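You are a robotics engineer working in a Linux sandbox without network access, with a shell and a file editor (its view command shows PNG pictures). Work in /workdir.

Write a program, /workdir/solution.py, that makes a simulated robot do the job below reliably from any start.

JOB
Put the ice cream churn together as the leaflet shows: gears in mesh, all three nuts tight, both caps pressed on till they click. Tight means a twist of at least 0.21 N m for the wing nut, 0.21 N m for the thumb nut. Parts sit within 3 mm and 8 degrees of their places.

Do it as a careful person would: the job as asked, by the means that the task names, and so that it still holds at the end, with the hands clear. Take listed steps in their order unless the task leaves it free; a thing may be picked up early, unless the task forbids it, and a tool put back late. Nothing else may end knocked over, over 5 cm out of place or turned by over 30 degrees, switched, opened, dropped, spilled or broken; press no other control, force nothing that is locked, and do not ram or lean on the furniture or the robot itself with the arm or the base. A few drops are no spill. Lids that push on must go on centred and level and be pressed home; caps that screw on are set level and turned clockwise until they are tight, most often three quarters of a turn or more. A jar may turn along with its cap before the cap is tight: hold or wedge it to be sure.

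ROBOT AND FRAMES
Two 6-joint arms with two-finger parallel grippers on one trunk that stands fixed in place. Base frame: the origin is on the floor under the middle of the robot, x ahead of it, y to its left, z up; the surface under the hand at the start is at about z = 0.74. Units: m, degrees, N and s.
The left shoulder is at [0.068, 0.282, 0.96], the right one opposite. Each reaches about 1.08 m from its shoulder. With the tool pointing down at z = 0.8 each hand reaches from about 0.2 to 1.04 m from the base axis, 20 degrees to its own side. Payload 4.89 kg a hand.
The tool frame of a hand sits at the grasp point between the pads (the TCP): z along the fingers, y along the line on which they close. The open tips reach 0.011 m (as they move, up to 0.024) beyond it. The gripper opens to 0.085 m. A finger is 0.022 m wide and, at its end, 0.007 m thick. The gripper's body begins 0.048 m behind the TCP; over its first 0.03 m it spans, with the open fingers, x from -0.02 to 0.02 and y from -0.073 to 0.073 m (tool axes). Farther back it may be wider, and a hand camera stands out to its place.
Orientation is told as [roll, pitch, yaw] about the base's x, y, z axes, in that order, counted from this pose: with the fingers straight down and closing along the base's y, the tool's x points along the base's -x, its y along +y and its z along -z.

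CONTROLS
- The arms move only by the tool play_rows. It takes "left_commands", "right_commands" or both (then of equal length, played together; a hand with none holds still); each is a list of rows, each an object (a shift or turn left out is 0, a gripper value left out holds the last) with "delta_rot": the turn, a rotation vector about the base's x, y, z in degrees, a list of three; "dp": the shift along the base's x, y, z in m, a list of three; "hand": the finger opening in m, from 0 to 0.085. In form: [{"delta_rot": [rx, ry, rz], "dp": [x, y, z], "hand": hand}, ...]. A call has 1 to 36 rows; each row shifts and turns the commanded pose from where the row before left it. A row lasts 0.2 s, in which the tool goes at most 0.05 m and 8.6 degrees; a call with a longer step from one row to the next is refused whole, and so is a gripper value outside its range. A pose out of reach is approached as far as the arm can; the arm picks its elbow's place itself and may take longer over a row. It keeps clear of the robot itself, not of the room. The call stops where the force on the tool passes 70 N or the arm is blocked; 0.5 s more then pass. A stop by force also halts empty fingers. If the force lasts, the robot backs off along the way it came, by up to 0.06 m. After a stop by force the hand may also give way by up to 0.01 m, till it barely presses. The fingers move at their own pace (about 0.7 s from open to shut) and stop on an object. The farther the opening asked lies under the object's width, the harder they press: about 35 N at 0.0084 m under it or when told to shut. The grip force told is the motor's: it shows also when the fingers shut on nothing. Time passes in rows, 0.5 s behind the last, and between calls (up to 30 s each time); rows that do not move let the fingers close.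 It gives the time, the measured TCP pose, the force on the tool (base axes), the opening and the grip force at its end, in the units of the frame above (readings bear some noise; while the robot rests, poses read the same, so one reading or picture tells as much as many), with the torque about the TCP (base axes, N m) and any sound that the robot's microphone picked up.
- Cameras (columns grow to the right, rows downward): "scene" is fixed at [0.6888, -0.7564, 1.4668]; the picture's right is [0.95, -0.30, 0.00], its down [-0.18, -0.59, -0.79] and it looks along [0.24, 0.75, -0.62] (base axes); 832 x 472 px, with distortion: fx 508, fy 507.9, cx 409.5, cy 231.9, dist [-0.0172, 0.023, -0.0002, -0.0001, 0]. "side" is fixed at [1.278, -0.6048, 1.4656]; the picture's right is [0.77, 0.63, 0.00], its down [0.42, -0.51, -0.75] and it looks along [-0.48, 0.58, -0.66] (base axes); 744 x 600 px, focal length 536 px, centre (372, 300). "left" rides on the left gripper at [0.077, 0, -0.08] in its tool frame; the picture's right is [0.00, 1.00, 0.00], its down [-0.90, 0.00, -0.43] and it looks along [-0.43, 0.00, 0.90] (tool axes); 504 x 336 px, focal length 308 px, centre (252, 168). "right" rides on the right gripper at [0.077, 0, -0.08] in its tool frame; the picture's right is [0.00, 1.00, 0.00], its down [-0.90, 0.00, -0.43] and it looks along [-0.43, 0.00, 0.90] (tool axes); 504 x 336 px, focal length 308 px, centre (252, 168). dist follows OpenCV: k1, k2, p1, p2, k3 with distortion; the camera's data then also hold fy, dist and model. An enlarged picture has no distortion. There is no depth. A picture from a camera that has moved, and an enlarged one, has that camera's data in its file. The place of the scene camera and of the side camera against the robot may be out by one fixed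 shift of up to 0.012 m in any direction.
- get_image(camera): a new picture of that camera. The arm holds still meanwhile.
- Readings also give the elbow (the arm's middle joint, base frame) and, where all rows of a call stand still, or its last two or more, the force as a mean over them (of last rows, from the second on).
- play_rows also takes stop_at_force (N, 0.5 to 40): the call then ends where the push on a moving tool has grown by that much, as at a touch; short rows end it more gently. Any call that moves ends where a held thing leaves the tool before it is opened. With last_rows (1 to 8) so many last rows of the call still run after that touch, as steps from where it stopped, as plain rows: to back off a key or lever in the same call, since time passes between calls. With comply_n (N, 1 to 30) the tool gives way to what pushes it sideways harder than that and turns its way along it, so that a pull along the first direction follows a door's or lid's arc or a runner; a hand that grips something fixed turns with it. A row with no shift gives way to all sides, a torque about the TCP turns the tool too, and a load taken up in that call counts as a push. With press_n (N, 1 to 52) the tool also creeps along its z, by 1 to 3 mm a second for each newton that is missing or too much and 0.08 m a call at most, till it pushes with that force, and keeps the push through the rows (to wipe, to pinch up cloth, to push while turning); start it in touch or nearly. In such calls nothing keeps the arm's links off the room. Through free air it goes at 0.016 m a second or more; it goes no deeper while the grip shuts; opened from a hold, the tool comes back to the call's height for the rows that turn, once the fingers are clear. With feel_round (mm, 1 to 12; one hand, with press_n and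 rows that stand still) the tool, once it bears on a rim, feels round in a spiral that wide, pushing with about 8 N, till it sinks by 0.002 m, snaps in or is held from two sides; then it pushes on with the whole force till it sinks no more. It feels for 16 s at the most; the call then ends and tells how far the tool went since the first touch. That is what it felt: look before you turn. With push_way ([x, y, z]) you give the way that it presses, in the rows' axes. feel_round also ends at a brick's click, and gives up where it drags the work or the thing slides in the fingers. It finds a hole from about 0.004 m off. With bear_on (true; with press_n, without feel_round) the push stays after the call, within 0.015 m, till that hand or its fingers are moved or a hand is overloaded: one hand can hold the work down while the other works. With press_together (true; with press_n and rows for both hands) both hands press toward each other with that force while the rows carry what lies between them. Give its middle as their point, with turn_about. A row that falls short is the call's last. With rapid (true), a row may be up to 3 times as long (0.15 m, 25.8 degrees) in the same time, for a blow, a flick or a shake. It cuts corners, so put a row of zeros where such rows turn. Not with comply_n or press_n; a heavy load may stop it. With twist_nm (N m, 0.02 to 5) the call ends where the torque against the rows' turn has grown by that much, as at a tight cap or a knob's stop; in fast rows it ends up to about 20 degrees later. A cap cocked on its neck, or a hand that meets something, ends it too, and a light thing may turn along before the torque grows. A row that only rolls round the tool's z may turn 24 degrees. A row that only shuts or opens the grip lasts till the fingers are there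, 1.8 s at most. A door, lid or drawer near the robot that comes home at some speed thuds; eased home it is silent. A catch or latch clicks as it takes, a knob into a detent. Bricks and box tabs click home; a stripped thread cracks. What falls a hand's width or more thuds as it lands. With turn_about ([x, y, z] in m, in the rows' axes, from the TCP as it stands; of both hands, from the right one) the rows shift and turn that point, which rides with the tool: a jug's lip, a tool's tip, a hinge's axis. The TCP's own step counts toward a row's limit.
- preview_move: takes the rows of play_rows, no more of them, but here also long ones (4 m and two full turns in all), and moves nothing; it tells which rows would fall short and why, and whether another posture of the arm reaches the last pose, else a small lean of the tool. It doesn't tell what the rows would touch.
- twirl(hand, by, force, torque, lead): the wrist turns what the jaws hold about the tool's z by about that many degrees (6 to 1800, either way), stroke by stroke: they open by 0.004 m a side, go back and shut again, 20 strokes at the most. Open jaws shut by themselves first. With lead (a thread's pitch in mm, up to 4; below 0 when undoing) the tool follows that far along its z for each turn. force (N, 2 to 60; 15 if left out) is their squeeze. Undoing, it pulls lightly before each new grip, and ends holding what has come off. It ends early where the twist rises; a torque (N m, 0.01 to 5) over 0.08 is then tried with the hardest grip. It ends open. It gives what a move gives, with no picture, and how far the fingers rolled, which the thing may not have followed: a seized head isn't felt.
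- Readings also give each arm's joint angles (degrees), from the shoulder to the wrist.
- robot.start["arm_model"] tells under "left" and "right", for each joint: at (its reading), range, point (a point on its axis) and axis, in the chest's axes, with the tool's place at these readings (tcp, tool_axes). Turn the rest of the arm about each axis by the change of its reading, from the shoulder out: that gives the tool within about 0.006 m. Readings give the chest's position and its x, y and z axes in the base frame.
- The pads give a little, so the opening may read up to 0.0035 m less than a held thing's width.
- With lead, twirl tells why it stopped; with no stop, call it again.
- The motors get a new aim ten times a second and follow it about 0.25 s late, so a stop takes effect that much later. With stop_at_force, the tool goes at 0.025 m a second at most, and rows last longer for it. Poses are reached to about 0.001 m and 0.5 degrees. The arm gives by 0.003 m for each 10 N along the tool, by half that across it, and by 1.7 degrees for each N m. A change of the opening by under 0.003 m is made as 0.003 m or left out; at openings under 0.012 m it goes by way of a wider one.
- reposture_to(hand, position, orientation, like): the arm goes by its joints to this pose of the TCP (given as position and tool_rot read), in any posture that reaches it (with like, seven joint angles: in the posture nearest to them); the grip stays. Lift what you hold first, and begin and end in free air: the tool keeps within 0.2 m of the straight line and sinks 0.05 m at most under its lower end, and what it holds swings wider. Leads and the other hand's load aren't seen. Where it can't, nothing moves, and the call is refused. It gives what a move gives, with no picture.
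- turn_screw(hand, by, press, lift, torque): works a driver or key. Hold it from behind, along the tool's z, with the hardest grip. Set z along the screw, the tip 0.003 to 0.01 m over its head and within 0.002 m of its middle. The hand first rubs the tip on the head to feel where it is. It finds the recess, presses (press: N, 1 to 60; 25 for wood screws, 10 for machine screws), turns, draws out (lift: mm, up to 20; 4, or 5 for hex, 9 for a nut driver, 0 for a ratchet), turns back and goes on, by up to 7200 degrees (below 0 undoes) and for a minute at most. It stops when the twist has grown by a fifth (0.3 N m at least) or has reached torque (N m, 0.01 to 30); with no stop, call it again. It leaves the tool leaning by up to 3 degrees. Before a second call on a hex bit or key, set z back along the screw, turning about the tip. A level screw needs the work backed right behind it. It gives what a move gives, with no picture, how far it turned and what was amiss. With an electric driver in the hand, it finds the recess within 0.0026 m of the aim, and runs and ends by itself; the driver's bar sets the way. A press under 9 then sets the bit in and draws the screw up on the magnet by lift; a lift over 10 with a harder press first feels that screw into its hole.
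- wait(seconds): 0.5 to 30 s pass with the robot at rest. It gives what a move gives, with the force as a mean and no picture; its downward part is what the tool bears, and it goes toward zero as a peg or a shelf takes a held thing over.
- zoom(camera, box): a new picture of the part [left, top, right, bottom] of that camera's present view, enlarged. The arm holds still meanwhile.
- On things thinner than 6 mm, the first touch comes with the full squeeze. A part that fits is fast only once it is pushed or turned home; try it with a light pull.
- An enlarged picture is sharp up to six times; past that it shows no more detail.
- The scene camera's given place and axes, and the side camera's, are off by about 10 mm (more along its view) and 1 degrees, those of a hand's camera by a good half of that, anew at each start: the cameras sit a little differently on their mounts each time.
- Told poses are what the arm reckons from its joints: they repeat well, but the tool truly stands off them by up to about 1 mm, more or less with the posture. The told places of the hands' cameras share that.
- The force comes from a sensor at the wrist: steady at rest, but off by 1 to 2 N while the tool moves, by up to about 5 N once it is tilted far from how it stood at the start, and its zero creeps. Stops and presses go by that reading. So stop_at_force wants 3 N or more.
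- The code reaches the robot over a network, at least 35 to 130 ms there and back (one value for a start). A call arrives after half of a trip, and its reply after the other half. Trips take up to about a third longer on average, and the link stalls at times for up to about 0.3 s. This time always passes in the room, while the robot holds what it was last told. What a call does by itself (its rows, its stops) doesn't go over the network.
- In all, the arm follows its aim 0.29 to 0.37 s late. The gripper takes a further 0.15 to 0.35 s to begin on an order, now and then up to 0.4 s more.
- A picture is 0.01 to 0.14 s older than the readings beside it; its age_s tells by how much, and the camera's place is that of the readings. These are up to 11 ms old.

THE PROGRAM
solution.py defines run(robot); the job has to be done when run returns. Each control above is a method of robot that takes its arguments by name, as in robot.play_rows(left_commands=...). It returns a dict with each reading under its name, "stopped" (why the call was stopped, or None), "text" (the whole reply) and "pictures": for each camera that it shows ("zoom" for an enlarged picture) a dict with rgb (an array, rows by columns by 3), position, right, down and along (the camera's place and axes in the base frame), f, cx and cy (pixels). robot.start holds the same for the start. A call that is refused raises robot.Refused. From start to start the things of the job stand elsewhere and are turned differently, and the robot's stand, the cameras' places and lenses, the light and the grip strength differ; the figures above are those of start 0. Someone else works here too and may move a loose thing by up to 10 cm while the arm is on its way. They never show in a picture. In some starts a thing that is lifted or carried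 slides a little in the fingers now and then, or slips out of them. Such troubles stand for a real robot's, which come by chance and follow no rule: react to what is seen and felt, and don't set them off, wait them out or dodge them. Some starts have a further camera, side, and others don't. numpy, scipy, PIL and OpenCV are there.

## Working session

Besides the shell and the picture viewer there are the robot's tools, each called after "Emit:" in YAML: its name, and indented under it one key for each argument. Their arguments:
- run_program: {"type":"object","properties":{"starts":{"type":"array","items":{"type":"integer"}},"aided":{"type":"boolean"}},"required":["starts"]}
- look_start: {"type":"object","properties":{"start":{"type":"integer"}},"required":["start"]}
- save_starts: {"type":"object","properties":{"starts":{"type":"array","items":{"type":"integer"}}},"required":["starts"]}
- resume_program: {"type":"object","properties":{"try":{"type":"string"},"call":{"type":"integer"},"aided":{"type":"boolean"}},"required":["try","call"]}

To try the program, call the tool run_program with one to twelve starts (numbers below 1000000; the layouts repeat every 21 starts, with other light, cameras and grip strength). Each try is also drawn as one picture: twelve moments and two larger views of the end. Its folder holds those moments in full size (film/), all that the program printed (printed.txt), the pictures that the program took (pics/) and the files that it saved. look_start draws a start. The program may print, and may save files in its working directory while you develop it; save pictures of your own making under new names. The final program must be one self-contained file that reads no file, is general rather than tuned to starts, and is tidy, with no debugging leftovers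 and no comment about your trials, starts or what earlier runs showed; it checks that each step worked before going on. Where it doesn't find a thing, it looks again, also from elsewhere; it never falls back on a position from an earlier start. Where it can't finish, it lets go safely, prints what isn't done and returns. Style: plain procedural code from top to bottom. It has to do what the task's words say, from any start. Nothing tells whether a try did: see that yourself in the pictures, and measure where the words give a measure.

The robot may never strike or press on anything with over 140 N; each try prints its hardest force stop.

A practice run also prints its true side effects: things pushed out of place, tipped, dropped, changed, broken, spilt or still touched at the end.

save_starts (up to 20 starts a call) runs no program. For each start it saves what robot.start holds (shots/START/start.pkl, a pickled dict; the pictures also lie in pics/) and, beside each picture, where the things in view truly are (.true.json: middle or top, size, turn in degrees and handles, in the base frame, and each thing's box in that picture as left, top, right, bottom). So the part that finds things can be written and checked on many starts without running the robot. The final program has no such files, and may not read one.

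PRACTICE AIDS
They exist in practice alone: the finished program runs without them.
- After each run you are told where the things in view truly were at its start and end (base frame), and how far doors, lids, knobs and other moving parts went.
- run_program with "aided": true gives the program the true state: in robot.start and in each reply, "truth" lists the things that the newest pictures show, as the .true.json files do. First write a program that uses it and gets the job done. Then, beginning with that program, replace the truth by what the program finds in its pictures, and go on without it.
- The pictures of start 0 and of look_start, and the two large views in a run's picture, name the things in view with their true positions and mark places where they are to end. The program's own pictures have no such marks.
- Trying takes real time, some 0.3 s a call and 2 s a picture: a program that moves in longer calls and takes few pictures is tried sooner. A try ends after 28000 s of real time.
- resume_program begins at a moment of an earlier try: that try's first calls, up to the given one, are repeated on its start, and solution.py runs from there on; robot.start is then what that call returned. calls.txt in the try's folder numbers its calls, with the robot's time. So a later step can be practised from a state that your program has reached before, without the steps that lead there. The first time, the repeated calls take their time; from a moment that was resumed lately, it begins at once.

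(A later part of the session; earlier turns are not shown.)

```bash
cd /workdir && ls && wc -l src/* && cat src/50_world.py src/60_look.py
```

```text
X0.pkl
XS.pkl
__pycache__
a.txt
cal0.py
cal1.py
col.py
dbg.py
dev.py
e.py
ed.py
exp.py
geo0.pkl
geo1.pkl
m3.py
m4.py
m5.py
meas1.py
meas2.py
mk.sh
mon.txt
mont.py
p1.py
p10.py
p11.py
p12.py
p2.py
p3.py
p4.py
p5.py
p6.py
p7.py
p8.py
p9.py
pics
runs
see.py
shots
solution.py
src
src_028
src_030
src_036
src_037
src_038
src_043
src_old
start0
summ.py
summ2.py
summ3.py
t1.py
t10.py
t11.py
t12.py
t13.py
t13b.py
t14.py
t15.py
t16.py
t17.py
t18.py
t19.py
t2.py
t20.py
t21.py
t22.py
t23.py
t24.py
t25.py
t26.py
t3.py
t4.py
t5.py
t6.py
t7.py
t8.py
t9.py
v
xl.py
xlib.py
   247 src/10_geometry.py
   164 src/20_shapes.py
   200 src/30_fit.py
   127 src/35_detect.py
   175 src/40_motion.py
   184 src/50_world.py
   357 src/60_look.py
   297 src/70_handle.py
   406 src/80_steps.py
  2157 total


# ---------------------------------------------------------------- where things are, and room for the hands

COARSE_SKINS = {kind: skin(shape, 0.006 if len(skin(shape, 0.006)) < 800 else 0.012) for kind, (shape, _) in KINDS.items()}
SIZES = {kind: np.linalg.norm(points, axis=1).max() for kind, points in COARSE_SKINS.items()}
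SKINS = {kind: skin(shape, 0.002 if SIZES[kind] < 0.1 else 0.004) for kind, (shape, _) in KINDS.items()}


def kind_of(name):
    return name.rstrip(" 12")


def fallen(name):
    return toppled(now["parts"][name])


def shape_of(name, pose=None):
    """A part's shape, with the edges that show as it lies at its known pose or at the one given."""
    lies = toppled(now["parts"][name] if pose is None else pose) and kind_of(name) in RESTS
    return KINDS[kind_of(name)][0] + (RESTS[kind_of(name)][1] if lies else [])


def symmetry_of(name, pose):
    """The turn about the upright after which the part looks the same (0: any)."""
    return KINDS[kind_of(name)][1] if abs(pose[2, 2]) > 0.995 else 360


def pose_of(name):
    for hand, (held, hold) in now["held"].items():
        if held == name:
            return now["tool"][hand] @ hold
    return now["parts"][name]


def scenery(*left_out):
    """The poses, by name, of all known things but those."""
    return {name: pose_of(name) for name in now["parts"] if name not in left_out}


def on_churn(name):
    if name not in now["parts"]:
        return False
    position = pose_of(name)[:3, 3] - pose_of("tub")[:3, 3]
    return position[2] > 0.008 and np.hypot(*position[:2]) < 0.125


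def with_load(name):
    """The part, and if it is the tub, all that it carries."""
    return [name] + [other for other in now["parts"] if name == "tub" and on_churn(other)]


def body_of(name, pose=None):
    return apply(pose_of(name) if pose is None else pose, COARSE_SKINS[kind_of(name)])


def middle_of(name, pose=None):
    body = body_of(name, pose)
    return (body.min(0) + body.max(0)) / 2


def laid(name, pose, spot):
    """The pose shifted so that the part rests on the spot, with its middle over it."""
    foot = np.append(middle_of(name, pose)[:2], apply(pose, SKINS[kind_of(name)])[:, 2].min())
    return shifted(pose, spot - foot)


def cloud_of(places):
    return np.vstack([np.full((1, 3), 9.0)] + [apply(pose, SKINS[kind_of(name)]) for name, pose in places.items()])


def segment_distance(points, start, end):
    along = end - start
    share = np.clip((points - start) @ along / (along @ along + 1e-12), 0, 1)
    return np.linalg.norm(points - start - share[:, None] * along, axis=1)


def hand_room(hand, tool, opening, cloud):
    """The least distance from the gripper and wrist to the cloud's points, and from its bulk to the table."""
    shape = gripper_shape(opening)
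    local = apply(inverse(tool), cloud)
    near = local[(local[:, 2] < 0.05) & (np.abs(local[:, 0] - 0.02) < 0.105) & (np.abs(local[:, 1]) < 0.12)]
    room = min(0.025, depth_outside(shape, near).min(initial=1.0))
    bulk = np.vstack([corners_of(item) for item in shape[:4] if item[0] == "box"])
    room = min(room, apply(tool, bulk)[:, 2].min() - now["table"][hand])
    joints = wrist_joints(hand, tool)
    if joints[:, 2].min() < cloud[1:, 2].max(initial=0) + 0.09:
        room = min(room, *(segment_distance(cloud, a, b).min() - 0.06 for a, b in zip(joints, joints[1:])))
    return min(room, joints[:, 2].min() - 0.06 - now["table"][hand])


def part_room(name, pose, places):
    """The least distance from a part at the pose to the other things."""
    body, room = body_of(name, pose), 0.05
    for other, place in places.items():
        if np.linalg.norm(body - place[:3, 3], axis=1).min() < 0.05 + SIZES[kind_of(other)]:
            room = min(room, depth_outside(shape_of(other, place), apply(inverse(place), body)).min())
    return room


def raised(hand, pose, height):
    """The pose at that height (if it is lower), drawn toward the shoulder as far as the arm needs."""
    pose = shifted(pose, (0, 0, max(0.0, height - pose[2, 3])))
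    inward = heading(bearing(now["shoulder"][hand] - pose[:3, 3]))
    while stretch(hand, pose)[0] > ARM_LENGTH - 0.008:
        pose = shifted(pose, 0.004 * inward)
    return pose


def way_out(hand, pose, opening):
    """The pose, if it is low beside the churn, moved away as far as it takes for the hand to go straight up."""
    if "tub" not in now["parts"] or not 0.1 < gap(pose[:3, 3], pose_of("tub")[:3, 3]) < 0.3:
        return pose
    cloud = cloud_of({name: pose_of(name) for name in now["fitted"]})
    outward = heading(bearing(pose[:3, 3] - pose_of("tub")[:3, 3]))
    heights = np.arange(pose[2, 3] + 0.02, pose_of("tub")[2, 3] + 0.15, 0.02)
    for _ in range(15):
        if all(hand_room(hand, raised(hand, pose, height), opening, cloud) > 0.008 for height in heights):
            break
        pose = shifted(pose, 0.01 * outward)
    return pose


def sagged(steps, free):
    """Way points through every other step, each as low as is free, with gentle slopes between."""
    heights = []
    for tool in steps:
        while free(shifted(tool, -0.015 * UP)):
            tool = shifted(tool, -0.015 * UP)
        heights.append(tool[2, 3])
    points = []
    for i in sorted({*range(0, len(steps), 2), len(steps) - 1}):
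        height = np.max(heights - 0.04 * np.maximum(np.abs(np.arange(len(steps)) - i) - 2, 0))
        points.append(shifted(steps[i], (height - steps[i][2, 3]) * UP))
    return points


def route(hand, goal, opening):
    """Way points to the goal that keep the hand clear of things, and a load as near the bench as they allow."""
    held, hold = now["held"].get(hand, (None, None))
    places = scenery(held)
    cloud = cloud_of(places)

    def free(tool):
        return (hand_room(hand, tool, opening, cloud) > 0.018
                and (not held or part_room(held, tool @ hold, places) > 0.018
                     and body_of(held, tool @ hold)[:, 2].min() > now["table"][hand] + 0.018))

    start, end = (way_out(hand, pose, opening) for pose in (now["aim"][hand], goal))
    for height in np.arange((min if held else max)(start[2, 3], end[2, 3]), 1.22, 0.02):
        first, last = raised(hand, start, height), raised(hand, end, height)
        steps = [first] + between(hand, first, last, 0.02, 12.0)
        if held:
            bend = shifted(last, 0.55 * (first - last)[:3, 3])
            bend = raised(hand, turned(bend, (0, 0, arm_heading(hand, bend) - arm_heading(hand, last))), 0.0)
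            steps = [first] + between(hand, first, bend, 0.022, 8.0) + between(hand, bend, last, 0.022, 8.0)
        if all(map(free, steps)):
            return [start, *(sagged(steps, free) if held else (first, last)), end, goal]
    raise Trouble("there is no free way for the " + hand + " hand")


def travel(hand, goal, opening=None):
    """Take the hand, and what it holds, to the goal over the top of things."""
    if gap(now["aim"][OTHER[hand]][:3, 3], goal[:3, 3]) < 0.35 and "gripper" not in now["parts"]:
        park(OTHER[hand])
    move(hand, *route(hand, goal, max(now["opening"][hand], opening or 0.0)), opening=opening)


def park(hand):
    goal = tool_pose(now["shoulder"][hand] + (0.48, 0.0, 0.1))
    if gap(now["aim"][hand][:3, 3], goal[:3, 3]) > 0.01:
        move(hand, *route(hand, goal, now["opening"][hand]))


def touch(hand, name, point, reach):
    """Bring the shut finger tips down on a point of a part. Returns the height at which they meet it."""
    cloud, yaw = cloud_of(scenery(name)), lean_and_yaw(hand, now["aim"][hand])[1]
    tools = [tool_pose(point + tip_reach(0.0) * UP, yaw + swing) for swing in (0, 45, -45, 90, -90, 180)]
    tool = max(tools, key=lambda tool: (reachable(hand, tool), min(0.004, hand_room(hand, tool, 0.0, cloud))))
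    travel(hand, shifted(tool, reach * UP), 0.0)
    trim(hand, shifted(tool, reach * UP))
    if not go(hand, shifted(tool, -reach * UP), stop_at_force=4):
        raise Trouble("the " + name + " can't be felt where it should be")
    return now["tool"][hand][2, 3] - tip_reach(0.0)


# ---------------------------------------------------------------- looking at parts

BENCH = ((0.615, 1.12), (-0.6, 0.6))
SURVEY = ((0.68, 0.07, 0), (0.7, 0.26, 0), (0.68, 0.42, 0), (0.8, 0.42, 12), (0.78, 0.28, 6), (0.8, 0.12, 12))
LOOSE = ("tub", "frame", "stand", "lid", "can", "crank", "small gear", "large gear", "shaft cap", "grip cap", "grip",
         "thumb nut", "wing nut 1", "wing nut 2")
SEEN = 0.33
MOUNT_PLAY = np.array([0.003] * 3 + [0.5] * 3 + [0.003] * 3 + [1.0])
END_FOR_END = frame((0, 0, 0.09), (180, 0, 0))
IN_STAND = {"dasher": (0, 0.029, 0.015), "slat 1": (0.025, -0.029, 0.008), "slat 2": (-0.025, -0.029, 0.008)}


def screened(view, name):
    """The view, told which other things may hide the named part."""
    eye, target = view["camera"][:3, 3], body_of(name).mean(0)
    reach = np.linalg.norm(body_of(name) - target, axis=1).max()
    view["screens"] = [(shape_of(other), place) for other, place in scenery(name).items()
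                       if segment_distance(body_of(other), eye, target).min() < reach + 0.01]
    return view


def close_up(hand, name, border=0.012):
    return screened(picture(hand, body_of(name), border), name)


def share_in_sight(hand, tool, name, middle, radius):
    """How much of a part's outline around the middle the camera would see from that pose of the tool."""
    view = dict(now["lens"][hand], camera=camera_at(hand, tool))
    view["fingers"] = finger_mask(view, tool, 0.085)
    shape, pose = shape_of(name), pose_of(name)
    points, _, _, facing = visible_edges(dict(view, margin=-1e4, screens=[]), shape, pose)
    facing &= np.linalg.norm(apply(pose, points) - middle, axis=1) < radius
    return (visible_edges(screened(view, name), shape, pose)[3] & facing).sum() / (facing.sum() + 0.1)


def safe_height(hand):
    """A height at which the tool passes over every lost part, wherever on the bench that may stand."""
    tops = [SKINS[kind_of(name)][:, 2].max() + 0.015 * (name in IN_STAND) for name in now["lost"]]
    return now["table"][hand] + max(tops, default=0.0) + 0.035


def viewpoint(hand, name, turn, middle, radius):
    """A free pose of the tool with a clear, steep view of a part's spot, as near that turn of the wrist as may be."""
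    cloud, best, floor = cloud_of(scenery()), (np.inf, None), safe_height(hand)
    options = [(abs(swing) / 300 + tilt / 150 + rise * 1.5, swing, tilt, rise)
               for swing in (0, 30, -30, 60, -60, 90, -90) for tilt in (0, 12, 24) for rise in (0.05, 0.09, 0.15, 0.22)]
    for cost, swing, tilt, rise in sorted(options):
        if best[0] < cost:
            break
        tool = tool_pose(middle, arm_heading(hand, tool_pose(middle)) + turn + swing, tilt)
        tool = shifted(tool, -max(rise, (middle[2] - floor) / tool[2, 2]) * tool[:3, 2])
        tool = raised(hand, tool, 0.0)
        if reachable(hand, tool) and hand_room(hand, tool, 0.085, cloud) > 0.018:
            cost += 1.2 * (1 - share_in_sight(hand, tool, name, middle, radius)) + gap(tool[:3, 3], middle)
            best = min(best, (cost, tool), key=lambda entry: entry[0])
    if best[1] is None:
        raise Trouble("the " + name + " can't be looked at")
    return best[1]


def look_round(hand, name, turns, features=(), border=0.012):
    """Views of a part from several sides: of all of it, or of its features (x, y, z, radius in mm)."""
    body, views = body_of(name), []
    spots = [(apply(pose_of(name), np.array(feature[:3]) * MM), feature[3] * MM) for feature in features]
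    for middle, radius in spots or [(np.append(middle_of(name)[:2], body[:, 2].max()), 1.0)]:
        facing = stretch(hand, now["aim"][hand])[1]
        for turn in sorted(turns, reverse=bool(facing < 0)):
            travel(hand, viewpoint(hand, name, turn, middle, radius), 0.085)
            views.append(screened(picture(hand, [middle], radius), name) if spots else close_up(hand, name, border))
    return views


def settle(views, name, half, rises=(0.0,), height=0.0005, lean=0.0, turn=10.0):
    """Fit a part near its known pose. Returns the pose and the share of its outline that was found."""
    shape = shape_of(name)
    turn *= bool(symmetry_of(name, pose_of(name)))
    starts = [search(views, shape, shifted(pose_of(name), rise * UP), half, turn)[0] for rise in rises]
    return max((refine(views, shape, start, (0.003, 0.003, height, lean, lean, min(turn, 4))) for start in starts),
               key=lambda entry: entry[1])


def lost(name, message):
    """The trouble to raise when a part has to be looked for anew."""
    if name not in now["fitted"]:
        now["lost"].add(name)
    return Trouble(message)


def confirm(views, name, half, **allowances):
    """Note the part's pose as the views show it; it must be about where it was."""
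    pose, support = settle(views, name, half, **allowances)
    if support < SEEN:
        raise lost(name, "the " + name + " is not where it was")
    if name in now["fitted"]:
        now["parts"].update({other: shifted(pose_of(other), (pose - pose_of(name))[:3, 3] * (1, 1, 0))
                             for other in now["fitted"] if other != name})
    now["parts"][name] = pose


def remounted(correction, pose, values):
    """A camera's correction changed by six values, and a standing part's pose by four more."""
    return correction @ frame(values[:3], values[3:6]), nudged(pose, [*values[6:9], 0, 0, values[9]])


def rough_mount(views, guess):
    """A first correction to the camera's told place, and the gear frame's pose, from fits to the single views."""
    shape = KINDS["frame"][0]
    marks = np.array([[110, 0, 10], [-110, 0, 10], [0, 0, 10], [0, 20, 10], [0, -20, 10]]) * MM
    seen = []
    for view in views:
        pose, _ = search([view], shape, guess, 0.03, 4, rises=span(0.02, 0.01))
        pose, _ = refine([view], shape, pose, (0.005, 0.005, 0.008, 1, 1, 2))
        seen.append(project(view, apply(pose, marks)))

    def misfit(values):
        correction, pose = remounted(np.eye(4), guess, values)
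        errors = [project(view, apply(pose, marks), view["told"] @ correction) - pixels for view, pixels in zip(views, seen)]
        return np.append(errors, values[8] / 0.003)

    return remounted(np.eye(4), guess, least_squares(misfit, np.zeros(10), loss="soft_l1", x_scale=MOUNT_PLAY).x)


def fine_mount(hand, views, correction, pose):
    """Note the correction, and the gear frame's pose, with which all views agree."""
    def layout(values):
        trial, place = remounted(correction, pose, values)
        return [(view, KINDS["frame"][0], place, view["told"] @ trial) for view in views]

    values, support = adjust(layout, MOUNT_PLAY, (6, 4, 3, 2, 1.5, 1.2, 1.2))
    if support < 0.6:
        raise Trouble("the " + hand + " camera could not be calibrated")
    now["correction"][hand], now["parts"]["frame"] = remounted(correction, pose, values)
    now["table"][hand] = pose_of("frame")[2, 3]


def calibrate(hand):
    """Find how the hand's camera really sits, and the table's height, by looking at the gear frame and touching it."""
    middle = now["parts"]["frame"][:3, 3] + (-0.03, 0.02 * SIDE[hand], 0.22)
    facing = arm_heading(hand, tool_pose(middle))
    stations = [((0, 0, 0), facing + turn * SIDE[hand], 0) for turn in (-135, -45, 45, 135)]
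    stations += [((-0.02, -0.09, 0), 0, 0), ((-0.02, 0.09, 0), 0, 0), ((-0.12, 0, 0), 0, 20), ((0, 0, 0.1), 0, -10)]
    views = []
    for shift, yaw, tilt in stations:
        travel(hand, raised(hand, tool_pose(middle + shift, yaw, tilt), 0.0), 0.085)
        views.append(picture(hand, body_of("frame"), 0.03))
    fine_mount(hand, views, *rough_mount(views, pose_of("frame")))
    near = look_round(hand, "frame", (-135, -45, 45, 135), [(35, 0, 42, 40)])
    confirm(near, "frame", 0.002)
    fine_mount(hand, views + near, now["correction"][hand], pose_of("frame"))
    ends = apply(pose_of("frame"), [(0.085, 0, 0.01), (-0.085, 0, 0.01)])
    rise = touch(hand, "frame", ends[np.argmax(ends[:, 1] * SIDE[hand])], 0.006) - ends[0, 2]
    now["correction"][hand] = inverse(MOUNT) @ frame((0, 0, -rise)) @ MOUNT @ now["correction"][hand]
    now["table"][hand] += rise


def free_hands():
    return [hand for hand in SIDE if hand not in now["held"] and not (hand == "left" and "gripper" in now["parts"])]


def nearer_hand(name):
    return max(free_hands(), key=lambda hand: SIDE[hand] * pose_of(name)[1, 3])


def wide_view(hand, tool):
    """Add a wide view from that pose of the tool, or from as far above it as the things there require."""
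    cloud = cloud_of(scenery())
    tool = raised(hand, tool, 0.0)
    while hand_room(hand, tool, 0.085, cloud) < 0.02:
        tool = raised(hand, tool, tool[2, 3] + 0.02)
    travel(hand, tool, 0.085)
    now["views"].append(dict(picture(hand), hand=hand))


def survey():
    """Take wide views of the bench, each time from other places, and of the places where parts were lost."""
    sway = np.sin(now["surveys"] * np.array([2.0, 1.3, 0.9])) * (0.03, 0.04, 15)
    now.update(views=[], surveys=now["surveys"] + 1)
    for hand in free_hands():
        for x, y, tilt in SURVEY:
            wide_view(hand, tool_pose((x + sway[0], y * SIDE[hand] + sway[1], now["table"][hand] + 0.28), sway[2], tilt))
    for name in sorted(now["lost"] & set(now["parts"])):
        hand = nearer_hand(name)
        middle = np.append(pose_of(name)[:2, 3], now["table"][hand] + 0.2)
        for turn in (-110, 0, 110):
            wide_view(hand, tool_pose(middle, arm_heading(hand, tool_pose(middle)) + turn))


def sightings(name, start, half, count, blocked=True):
    """The likeliest places of a part in the wide views, as (score, pose): the start, shifted by up to half and turned."""
    others = [(shape_of(other), place) for other, place in scenery(*with_load(name), *now["lost"], "gripper").items()]
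    for view in now["views"]:
        view.update(screens=others, camera=view["told"] @ now["correction"][view["hand"]])
        view["known"] = known_mask(view, others if toppled(start) or SIZES[kind_of(name)] < 0.03 else [])
    return candidates(now["views"], shape_of(name, start), symmetry_of(name, start), start, half, others * blocked, count)


def locate(name, middle=np.mean(BENCH, 1), half=np.ptp(BENCH, axis=1) / 2):
    """The likeliest standing place of a part on the bench, as (score, pose)."""
    start = upright(middle[0], middle[1], np.mean(list(now["table"].values())))
    return max(sightings(name, start, half, 10), default=(0.0, None),
               key=lambda entry: entry[0] * calm(now["views"], shape_of(name, start), entry[1]))


def put_in_place(name, pose):
    """Note the pose of a part, and with it of what it carries."""
    if name == "tub":
        pose = upright(*pose[:3, 3], wrap(yaw_of(pose) + 90, 180) - 90)
        change = pose @ inverse(now["parts"].get("tub", pose))
        now["parts"].update({other: change @ now["parts"][other] for other in with_load(name)[1:]})
        now["seat"] = apply(change, now["seat"])
    if name == "stand":
        now["parts"].update({other: pose @ frame(IN_STAND[other]) for other in now["stowed"]})
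    now["parts"][name] = pose
    now["lost"].discard(name)


def take_stock():
    """Find in the wide views the tub and the loose parts: first where they were, else anywhere."""
    missing, done = [], now["fitted"] + ["stand"] * (set(IN_STAND) <= set(now["fitted"]))
    for name in LOOSE:
        if name == "tub" or name not in done and name not in now["lost"] and not on_churn(name):
            known = name in now["parts"]
            score, pose = locate(name, pose_of(name)[:3, 3], (0.012, 0.012)) if known else locate(name)
            if name == "tub" and score < 0.5:
                put_in_place(name, max([(score, pose_of(name)), locate(name)], key=lambda entry: entry[0])[1])
            elif score >= 0.5:
                put_in_place(name, pose)
            else:
                missing.append(name)
    now["lost"].update(missing)
    for name in [name for name in (*LOOSE, *IN_STAND) if name in now["lost"] and name not in done]:
        hunt(name)


# ---------------------------------------------------------------- finding a part that has fallen or was moved

def rests_of(name, spot):
    """The poses in which a part can rest on the spot."""
    turns = [(0, 0, 0)] * (name != "dasher") + RESTS.get(kind_of(name), [[]])[0]
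    return [laid(name, frame(turn=turn), spot) for turn in turns]


def merit(views, name, pose):
    """The pose settled on close views with some freedom in all directions, as (merit, pose)."""
    shape = shape_of(name, pose)
    pose, support = refine(views, shape, pose, (0.003, 0.003, 0.001, 2, 2, 4), (9, 6, 4, 3, 2, 1.5, 1.2))
    seen = sum(visible_edges(view, shape, pose)[3].mean() for view in views)
    body = body_of(name, pose)
    sunk = np.min([depth_outside(shape_of(other, place), apply(inverse(place), body))
                   for other, place in scenery(name, *now["lost"]).items()], 0) < -0.0015
    return support * np.sqrt(likeness(views, shape, pose, "busy") * min(1.0, seen / 0.8)) * (sunk.mean() < 0.3), pose


def swing(views, name, pose, axis, half, shift=0.012):
    """The resting part turned about an axis by up to half, and shifted a little, to lie best on the views' edges."""
    middle = middle_of(name, pose)
    foot = np.append(middle[:2], apply(pose, SKINS[kind_of(name)])[:, 2].min())
    arm = np.linalg.norm(np.cross(body_of(name, pose) - middle, axis), axis=1).max()
    trials = [laid(name, turned(pose, angle * axis), foot) for angle in span(half, min(12.0, np.degrees(0.0025 / arm)))]
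    return max((search(views, shape_of(name, pose), trial, shift, reach=7) for trial in trials), key=lambda entry: entry[1])[0]


def best_lie(views, name, guess):
    """How a part lies near the guess, as close views show it: in any of its rests, or propped on something."""
    foot = np.append(middle_of(name, guess)[:2], apply(guess, SKINS[kind_of(name)])[:, 2].min())
    poses = [swing(views, name, rest, UP, symmetry_of(name, rest) / 2, 0.022) for rest in rests_of(name, foot)]
    poses.append(swing(views, name, guess, UP, 10))
    fits = [merit(views, name, pose) for pose in poses]
    for score, pose in sorted(fits, key=lambda entry: -entry[0])[:2]:
        for half in (32, 12):
            for axis in range(3):
                pose = swing(views, name, pose, pose[:3, axis], half)
        score, pose = merit(views, name, pose)
        fits.append((score - 0.05, pose))
    score, pose = max(fits, key=lambda entry: entry[0])
    if kind_of(name) == "slat" and lean_of(pose) > 95:
        pose = pose @ END_FOR_END
    return score, upright(*pose[:3, 3], yaw_of(pose)) if lean_of(pose) < 5 else pose


def is_twin(name, pose):
    """Whether the other part of the same kind is known to be there."""
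    return any(kind_of(other) == kind_of(name) and np.linalg.norm(middle_of(other) - middle_of(name, pose)) < 0.012
               for other in scenery(name, *now["lost"]))


def inspect(name, guess):
    """Look closely at where a part may be, and note how it lies there. Returns the merit of that."""
    now["parts"][name] = guess
    views = look_round(nearer_hand(name), name, (-110, 0, 110), border=0.022)
    score, now["parts"][name] = best_lie(views, name, guess)
    return 0.0 if is_twin(name, pose_of(name)) else score


def due():
    """The part that the leaflet asks for next."""
    return next(name for name in SEATS if name not in now["fitted"])


def sightings_off_bench(name):
    """Sightings of a lost part on top of the stand, the lid or the churn, in its slot in the stand, or on its seat."""
    tub, found = pose_of("tub")[:3, 3], []
    tops = [(tub + height * UP, 0.13) for height in (0.134, 0.16) if height < 0.15 or "frame" in now["fitted"]]
    homes = [shifted(seat_of(name), SEATS[name][2] * MM * UP)] if name == due() else []
    if "lid" in now["parts"] and "lid" not in now["fitted"] and name != "lid":
        tops.append((pose_of("lid")[:3, 3] + 0.0095 * UP, 0.05))
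    if "stand" in now["parts"]:
        tops.append((pose_of("stand")[:3, 3] + 0.024 * UP, 0.07))
        homes += [pose_of("stand") @ frame(IN_STAND[name])] if name in IN_STAND else []
    for spot, half in tops:
        for rest in rests_of(name, spot) if gap(spot, pose_of(name)[:3, 3]) < 0.25 else ():
            found += [(0.8 * score, pose) for score, pose in sightings(name, rest, (half, half), 4)
                      if abs(part_room(name, pose, scenery(name))) < 0.005]
    return found + [(score + 0.1, pose) for home in homes for score, pose in sightings(name, home, (0.004, 0.004), 1, False)]


def guesses(name):
    """Where the wide views suggest that a lost part is, likeliest first."""
    table, areas = np.mean(list(now["table"].values())), [np.array(BENCH) + (-0.02, 0.02)]
    if name in now["parts"]:
        areas.append(np.clip(pose_of(name)[:2, 3:] + (-0.15, 0.15), areas[0][:, :1], areas[0][:, 1:]))
    found = [entry for area in areas for rest in rests_of(name, np.append(area.mean(1), table))
             for entry in sightings(name, rest, np.ptp(area, axis=1) / 2, 5)]
    if name in now["parts"] and name in SEATS:
        found += sightings_off_bench(name)

    def weight(entry):
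        middle = middle_of(name, entry[1])
        doubts = sum(kind == kind_of(name) and gap(place, middle) < 0.015 for kind, place in now["refuted"])
        distance = gap(middle, pose_of(name)[:3, 3]) if name in now["parts"] else 0.0
        return entry[0] * calm(now["views"], shape_of(name, entry[1]), entry[1]) * 0.7 ** doubts / (1 + distance ** 2 / 0.2)

    picked = []
    for _, pose in sorted(found, key=lambda entry: -weight(entry)):
        if not is_twin(name, pose) and all(np.linalg.norm(middle_of(name, pose) - middle_of(name, other)) > 0.02 for other in picked):
            picked.append(pose)
    return picked


def hunt(name):
    """Look closely at the likeliest places of a lost part, one after another, until it is clearly seen."""
    last, best = now["parts"].get(name), (0.5, None)
    for guess in guesses(name)[:4]:
        try:
            best = max(best, (inspect(name, guess), now["parts"][name]), key=lambda entry: entry[0])
        except Trouble as trouble:
            print("Trouble:", trouble)
        if best[0] > 0.6:
            break
        now["refuted"].append((kind_of(name), middle_of(name, guess)))
    now["parts"].pop(name, None)
    if best[1] is not None:
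        put_in_place(name, best[1])
    elif last is not None:
        now["parts"][name] = last
```

```bash
cd /workdir && cat src/70_handle.py
```

```text
# ---------------------------------------------------------------- taking hold of parts

ALL_ROUND = range(0, 360, 15)
TILTS = sorted(range(-56, 57, 8), key=abs)


def pad_places(height, turns, along=(0,), across=(0,), slant=0.0):
    """Where the middle between the pads may lie on a part (mm), for these turns of the hand against it."""
    return [frame(turn=(0, 0, turn)) @ frame(np.array([x, y, height]) * MM, (-slant * np.sign(y), 0, 0))
            for turn in turns for x in along for y in across]


# kind: places for the pads, how far below them the finger tips may go, width, room for the open fingers (mm)
GRIPS = {
    "tub": (pad_places(121, (0, 20, -20, 40, -40, 180, 160, 200, 140, 220), across=(88.5, -88.5), slant=5.6), 15, 11, 29),
    "can": (pad_places(109, ALL_ROUND, across=(46.5, -46.5)), 11, 4, 16),
    "dasher": (pad_places(126, ALL_ROUND), 14, 10, 24),
    "slat": (pad_places(83, (0, 180), along=(0, 3, -3, 5, -5)), 9, 6, 12),
    "lid": (pad_places(18, ALL_ROUND), 6.5, 27.6, 16),
    "frame": (pad_places(6, (0, 180)), 4, 40, 18),
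    "wing nut": (pad_places(6, (0, 180)), 3.5, 16, 14),
    "large gear": (pad_places(15, (0, 90, 180, 270)), 4.5, 22, 16),
    "small gear": (pad_places(28, ALL_ROUND), 9, 27.4, 14),
    "crank": (pad_places(6, (0, 180)), 4, 29.7, 14),
    "shaft cap": (pad_places(8, ALL_ROUND), 5, 17.8, 14),
    "grip cap": (pad_places(8, ALL_ROUND), 5, 17.8, 14),
    "thumb nut": (pad_places(10, ALL_ROUND), 6.5, 26.4, 14),
    "grip": (pad_places(27, ALL_ROUND), 9, 23.7, 14),
}
# how far (degrees) a keyed part is turned to and fro where it does not go on at once
TWIDDLE = {"large gear": 5.0, "small gear": 3.0, "crank": 2.0}


# kind: the points (x and z, mm) at which it is pinched when it has fallen over
PINCHES = {
    "can": [(0, 107)], "dasher": [(0, 95)], "slat": [(0, 76), (0, 62), (0, 48)], "lid": [(0, 18)], "frame": [(50, 28)],
    "wing nut": [(0, 13)], "large gear": [(0, 5)], "small gear": [(0, 27)], "crank": [(66, 30)],
    "shaft cap": [(0, 8)], "grip cap": [(0, 8)], "thumb nut": [(0, 9)], "grip": [(0, 24)],
}
STEEPEST = 66


def hinge_of(pose):
    """The level axis about which a fallen part has tipped over."""
    return heading(bearing(pose[:3, 0] if lean_of(pose) > 170 else np.cross(UP, pose[:3, 2])))


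def grip_of(name):
    """A part's entry in GRIPS; for a fallen part one with the closing line level, about which it can be turned up."""
    if not fallen(name):
        return GRIPS[kind_of(name)]
    pose = now["parts"][name]
    body, places = apply(pose, SKINS[kind_of(name)]), []
    for x, z in PINCHES[kind_of(name)]:
        middle = apply(pose, np.array([x, 0, z]) * MM)
        middle[2] = max(middle[2], body[:, 2].min() + 0.0085)
        places += [upright(*middle, bearing(hinge_of(pose)) + turn) for turn in (90, -90)]
    local = apply(inverse(places[0]), body)
    width = np.ptp(local[np.hypot(local[:, 0], local[:, 2]) < 0.0085, 1])
    return [inverse(pose) @ place for place in places], 7, width / MM, 14


def width_of(name):
    return grip_of(name)[2] * MM


def opening_for(name):
    return width_of(name) + grip_of(name)[3] * MM


def grasps(name, tilt):
    """The poses of the tool, in a part's frame, that hold it with that tilt about the closing line."""
    places, below, width, _ = grip_of(name)
    tool = tool_pose((0, 0, 0), 0, tilt) @ frame((0, 0, 0.007 - tip_reach(width * MM)))
    lowest = apply(tool, [(x, 0, tip_reach(width * MM)) for x in (0.011, -0.011)])[:, 2].min()
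    return [place @ shifted(tool, (-below * MM - lowest) * UP) for place in places]


def slant_of(tool):
    """How far (degrees) the tool points off straight down."""
    return 180 - lean_of(tool)


def way_in(name, tool):
    """The shift, back along the fingers, from a grasp to well above the part."""
    return tool[:3, 2] * (body_of(name)[:, 2].max() + 0.04 - tool[2, 3]) / tool[2, 2]


def mistrust(tool):
    """What speaks against a grasp because it is like those that have failed."""
    return sum(1.5 / (1 + (np.linalg.norm(turn_between(tool, other)) / 25) ** 2)
               for other in now["failed"] if np.linalg.norm((tool - other)[:3, 3]) < 0.03)


def station_cost(hand, tool, opening, cloud, ways, memory):
    """How awkward it is for the hand to be at a pose and to leave it by each of the shifts; infinite if it can't."""
    key = (opening, *np.round(tool[:3].ravel(), 4))
    if key not in memory:
        memory[key] = np.inf
        tools = [tool] + [shifted(tool, share * way) for way in ways for share in (0.4, 1)]
        if slant_of(tool) < STEEPEST and reachable(hand, tool) and reachable(hand, tools[2]):
            room = min(hand_room(hand, other, opening, cloud) for other in tools)
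            if room > 0.0005:
                memory[key] = (max(0.0, 1 - room / 0.012) ** 2 * 3 + (stretch(hand, tool)[1] / 150) ** 2 / 2
                               + slant_of(tool) / 24 + (slant_of(tool) / 50) ** 4 + mistrust(tool))
    return memory[key]


def plan_grasp(hand, name, goals, depth, places):
    """The least awkward way to take the part, lift it straight up, and lower it by depth to one of the goals.

    Returns (cost, tool in the part's frame, goal); the cost is infinite if there is no way."""
    cloud, memory, best = cloud_of(places), {}, (np.inf, None, None)
    wide, narrow = opening_for(name), width_of(name) + 0.01
    for tilt in TILTS:
        for grasp in grasps(name, tilt):
            tool, slants = pose_of(name) @ grasp, [slant_of(goal @ grasp) for goal in goals]
            if min(slants) < STEEPEST and (slant_of(tool) + min(slants)) / 24 < best[0]:
                cost = station_cost(hand, tool, wide, cloud, (0.025 * UP, way_in(name, tool)), memory)
                for goal in goals if cost + min(slants) / 24 < best[0] else ():
                    total = cost + station_cost(hand, goal @ grasp, narrow, cloud, [depth * UP], memory)
                    best = min(best, (total, grasp, goal), key=lambda entry: entry[0])
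    return best


def equivalents(name, pose, step=15):
    """The poses in which the part looks the same."""
    return [pose @ upright(0, 0, 0, turn) for turn in range(0, 360, KINDS[kind_of(name)][1] or step)]


def shut_on(hand, name):
    if abs(set_jaws(hand, 0.0) - width_of(name)) > 0.003:
        print('  MISS',now["opening"][hand],width_of(name))
        set_jaws(hand, opening_for(name))
        raise lost(name, "the hand missed the " + name)


def seize(hand, name, goals, depth):
    """Take hold of a part so that it can be lowered by depth to one of the goals. Returns that goal."""
    confirm(look_round(hand, name, (-70, 70)), name, 0.008, turn=45.0 if "gear" in name else 10.0)
    cost, grasp, goal = plan_grasp(hand, name, goals, depth, scenery(*with_load(name)))
    if np.isinf(cost):
        raise Trouble("there is no room to take the " + name)
    way = way_in(name, pose_of(name) @ grasp)
    travel(hand, raised(hand, shifted(pose_of(name) @ grasp, way), 0.0), opening_for(name))
    confirm([close_up(hand, name)], name, 0.004, height=0.0, turn=0.0)
    tool = pose_of(name) @ grasp
    now["failed"].append(tool)
    move(hand, raised(hand, shifted(tool, way), 0.0), shifted(tool, -0.025 * tool[:3, 2]))
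    if go(hand, tool, stop_at_force=8):
        if np.linalg.norm((now["tool"][hand] - tool)[:3, 3]) > 0.003:
            move(hand, raised(hand, shifted(tool, way), 0.0))
            raise lost(name, "the hand met something at the " + name)
        tool = shifted(tool, (now["tool"][hand][2, 3] + 0.001 - tool[2, 3]) * UP)
    trim(hand, tool)
    shut_on(hand, name)
    now["failed"].pop()
    return goal


def hold_in_place(hand, name):
    """Take hold of a part without lifting it."""
    seize(hand, name, [pose_of(name)], 0.0)
    now["held"][hand] = (name, inverse(now["tool"][hand]) @ pose_of(name))


def take(hand, name, goals, depth):
    """Pick a part up and note how it sits in the fingers. Returns the goal that it can be lowered to."""
    goal = seize(hand, name, goals, depth)
    view, turn = close_up(hand, name, 0.016), 2 * bool(symmetry_of(name, pose_of(name)))
    pose, _ = refine([view], shape_of(name), pose_of(name), (0.001, 0.001, 0, 0, 0, turn), (8, 6, 4, 3, 2, 1.5, 1.2))
    now["stowed"].discard(name)
    now["held"][hand] = (name, inverse(now["tool"][hand]) @ pose)
    now["bias"][hand] = slide(hand, view, np.zeros(6))
    move(hand, shifted(now["aim"][hand], 0.025 * UP), step=0.01)
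    check_grip(hand)
    return goal


def check_grip(hand):
    """Make sure that the fingers still hold the part; if not, it is taken to lie somewhere below."""
    name = now["held"][hand][0]
    if now["opening"][hand] < width_of(name) - 0.003:
        now["parts"][name] = upright(*pose_of(name)[:2, 3], now["table"][hand])
        del now["held"][hand]
        raise lost(name, "the " + name + " has slipped out of the fingers")


def slid(hand, values):
    """The held part's place in the tool's frame after it slid along the pads and turned between them."""
    pads = (0, 0, tip_reach(now["opening"][hand]) - 0.006)
    return nudged(now["held"][hand][1], values, pads)


def slide(hand, view, start):
    """The values for slid(), near the start, that the view shows, and the share of the outline that was found."""
    shape, tool = shape_of(now["held"][hand][0]), now["tool"][hand]
    values, support = adjust(lambda values: [(view, shape, tool @ slid(hand, values + start), view["camera"])],
                             (0.0015, 0.0003, 0.0015, 0.2, 1.5, 0.3), (6, 4, 3, 2, 1.5, 1.2))
    return values + start, support


def likely_slides(hand, view):
    """Values for slid() at which the held part lies well on the view's edges, best first."""
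    shape, tool, found = shape_of(now["held"][hand][0]), now["tool"][hand], []
    moves = np.stack(np.meshgrid(span(0.012, 0.0006), 0.0, span(0.015, 0.0006)), -1).reshape(-1, 3)
    reach = max(2, int(round(0.0006 * view["f"] / 0.12)))
    for pitch in span(24, 1.5):
        total, count = scan(view, shape, tool @ slid(hand, (0, 0, 0, 0, pitch, 0)), moves @ tool[:3, :3].T, reach)
        score = total / np.maximum(count, 0.8 * count.max() + 1)
        found.append((score.max(), np.array([*moves[score.argmax()], 0, pitch, 0])))
    return [values for _, values in sorted(found, key=lambda entry: -entry[0])]


def regard(hand):
    """Look whether the held part has slid in the fingers, and note how it sits now. A slat shows only its edge."""
    check_grip(hand)
    name = now["held"][hand][0]
    if kind_of(name) == "slat":
        return
    view, (bias, clear) = close_up(hand, name, 0.016), now["bias"][hand]
    values, support = slide(hand, view, bias)
    if support < 0.85 * clear:
        sags = [bias + np.append(-drop * now["tool"][hand][2, :3], (0, 0, 0)) for drop in (0.003, 0.006, 0.009)]
        fits = [slide(hand, view, start) for start in sags + likely_slides(hand, view)[:5]]
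        values, support = max([(values, support + 0.03), *fits], key=lambda entry: entry[1] - 0.005 * abs(entry[0][4]))
    if support < 0.55 * clear:
        raise Trouble("the " + name + " sits askew in the fingers")
    tool, (points, _, _, shown) = now["tool"][hand], visible_edges(view, shape_of(name), pose_of(name))
    before, after = (project(view, apply(tool @ slid(hand, state), points[shown])) for state in (bias, values))
    across = np.sqrt(np.mean(np.sum((after - before) ** 2, 1))) * 0.12 / view["f"]
    if across > 0.0005 or np.linalg.norm((values - bias)[:3]) > 0.0015:
        now["held"][hand] = (name, slid(hand, values - bias))


def tool_for(hand, pose):
    """The tool's pose that puts the held part at the pose."""
    return pose @ inverse(now["held"][hand][1])


def peck(hand, goal, height, phase):
    """Lower the held part to the goal; where it comes down on something too soon, lift it and try again beside that.

    Returns how far above the goal it ended."""
    name, centre, lowest, count = now["held"][hand][0], goal, np.inf, 0
    while count < 20:
        turn = TWIDDLE.get(name, 0.0) * (0, 0, 1, -1, 0, 2, -2)[count % 7]
        trial = nudged(centre, [*(0.00045 * np.sqrt(count) * heading(phase + 137.5 * count)), 0, 0, turn])
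        above = tool_for(hand, shifted(trial, min(height, lowest + 0.003) * UP))
        move(hand, raised(hand, now["aim"][hand], above[2, 3]), above)
        trim(hand, above, tries=2)
        touched = go(hand, tool_for(hand, shifted(trial, -0.005 * UP)), stop_at_force=4)
        check_grip(hand)
        if not touched:
            raise Trouble("there is nothing under the " + name)
        left = pose_of(name)[2, 3] - goal[2, 3]
        if left < (0.008 if name == "lid" else 0.002 + 0.0005 * min(count, 3)):
            break
        centre, count = (trial, 1) if left < lowest - 0.004 else (centre, count + 1)
        lowest = left
    return left


def lower(hand, goal, depth):
    """Bring the held part over the goal and lower it there."""
    slack = 0.012 if kind_of(now["held"][hand][0]) == "slat" else np.clip(depth / 5, 0.0035, 0.013)
    for phase in (0, 70):
        travel(hand, tool_for(hand, shifted(goal, (depth + 0.004) * UP)))
        regard(hand)
        if peck(hand, goal, depth + 0.004, phase) < slack:
            return
    raise Trouble("the " + now["held"][hand][0] + " does not go in")


def put_down(hand, goal):
    """Lower the held part onto the bench at the goal, until it or the fingers touch."""
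    travel(hand, tool_for(hand, shifted(goal, 0.03 * UP)))
    check_grip(hand)
    go(hand, tool_for(hand, shifted(goal, -0.01 * UP)), stop_at_force=4)
    move(hand, shifted(now["tool"][hand], 0.0005 * UP))


def loosen(hand, opening):
    """Open the fingers; the part stays where it is."""
    name, pose = now["held"][hand][0], pose_of(now["held"][hand][0])
    now["parts"][name] = upright(*pose[:3, 3], yaw_of(pose)) if not toppled(pose) else pose
    del now["held"][hand]
    set_jaws(hand, opening)


def let_go(hand):
    """Open the fingers and take them up, clear of the part."""
    name = now["held"][hand][0]
    loosen(hand, width_of(name) + 0.01)
    move(hand, raised(hand, now["aim"][hand], body_of(name)[:, 2].max() + 0.04))
```

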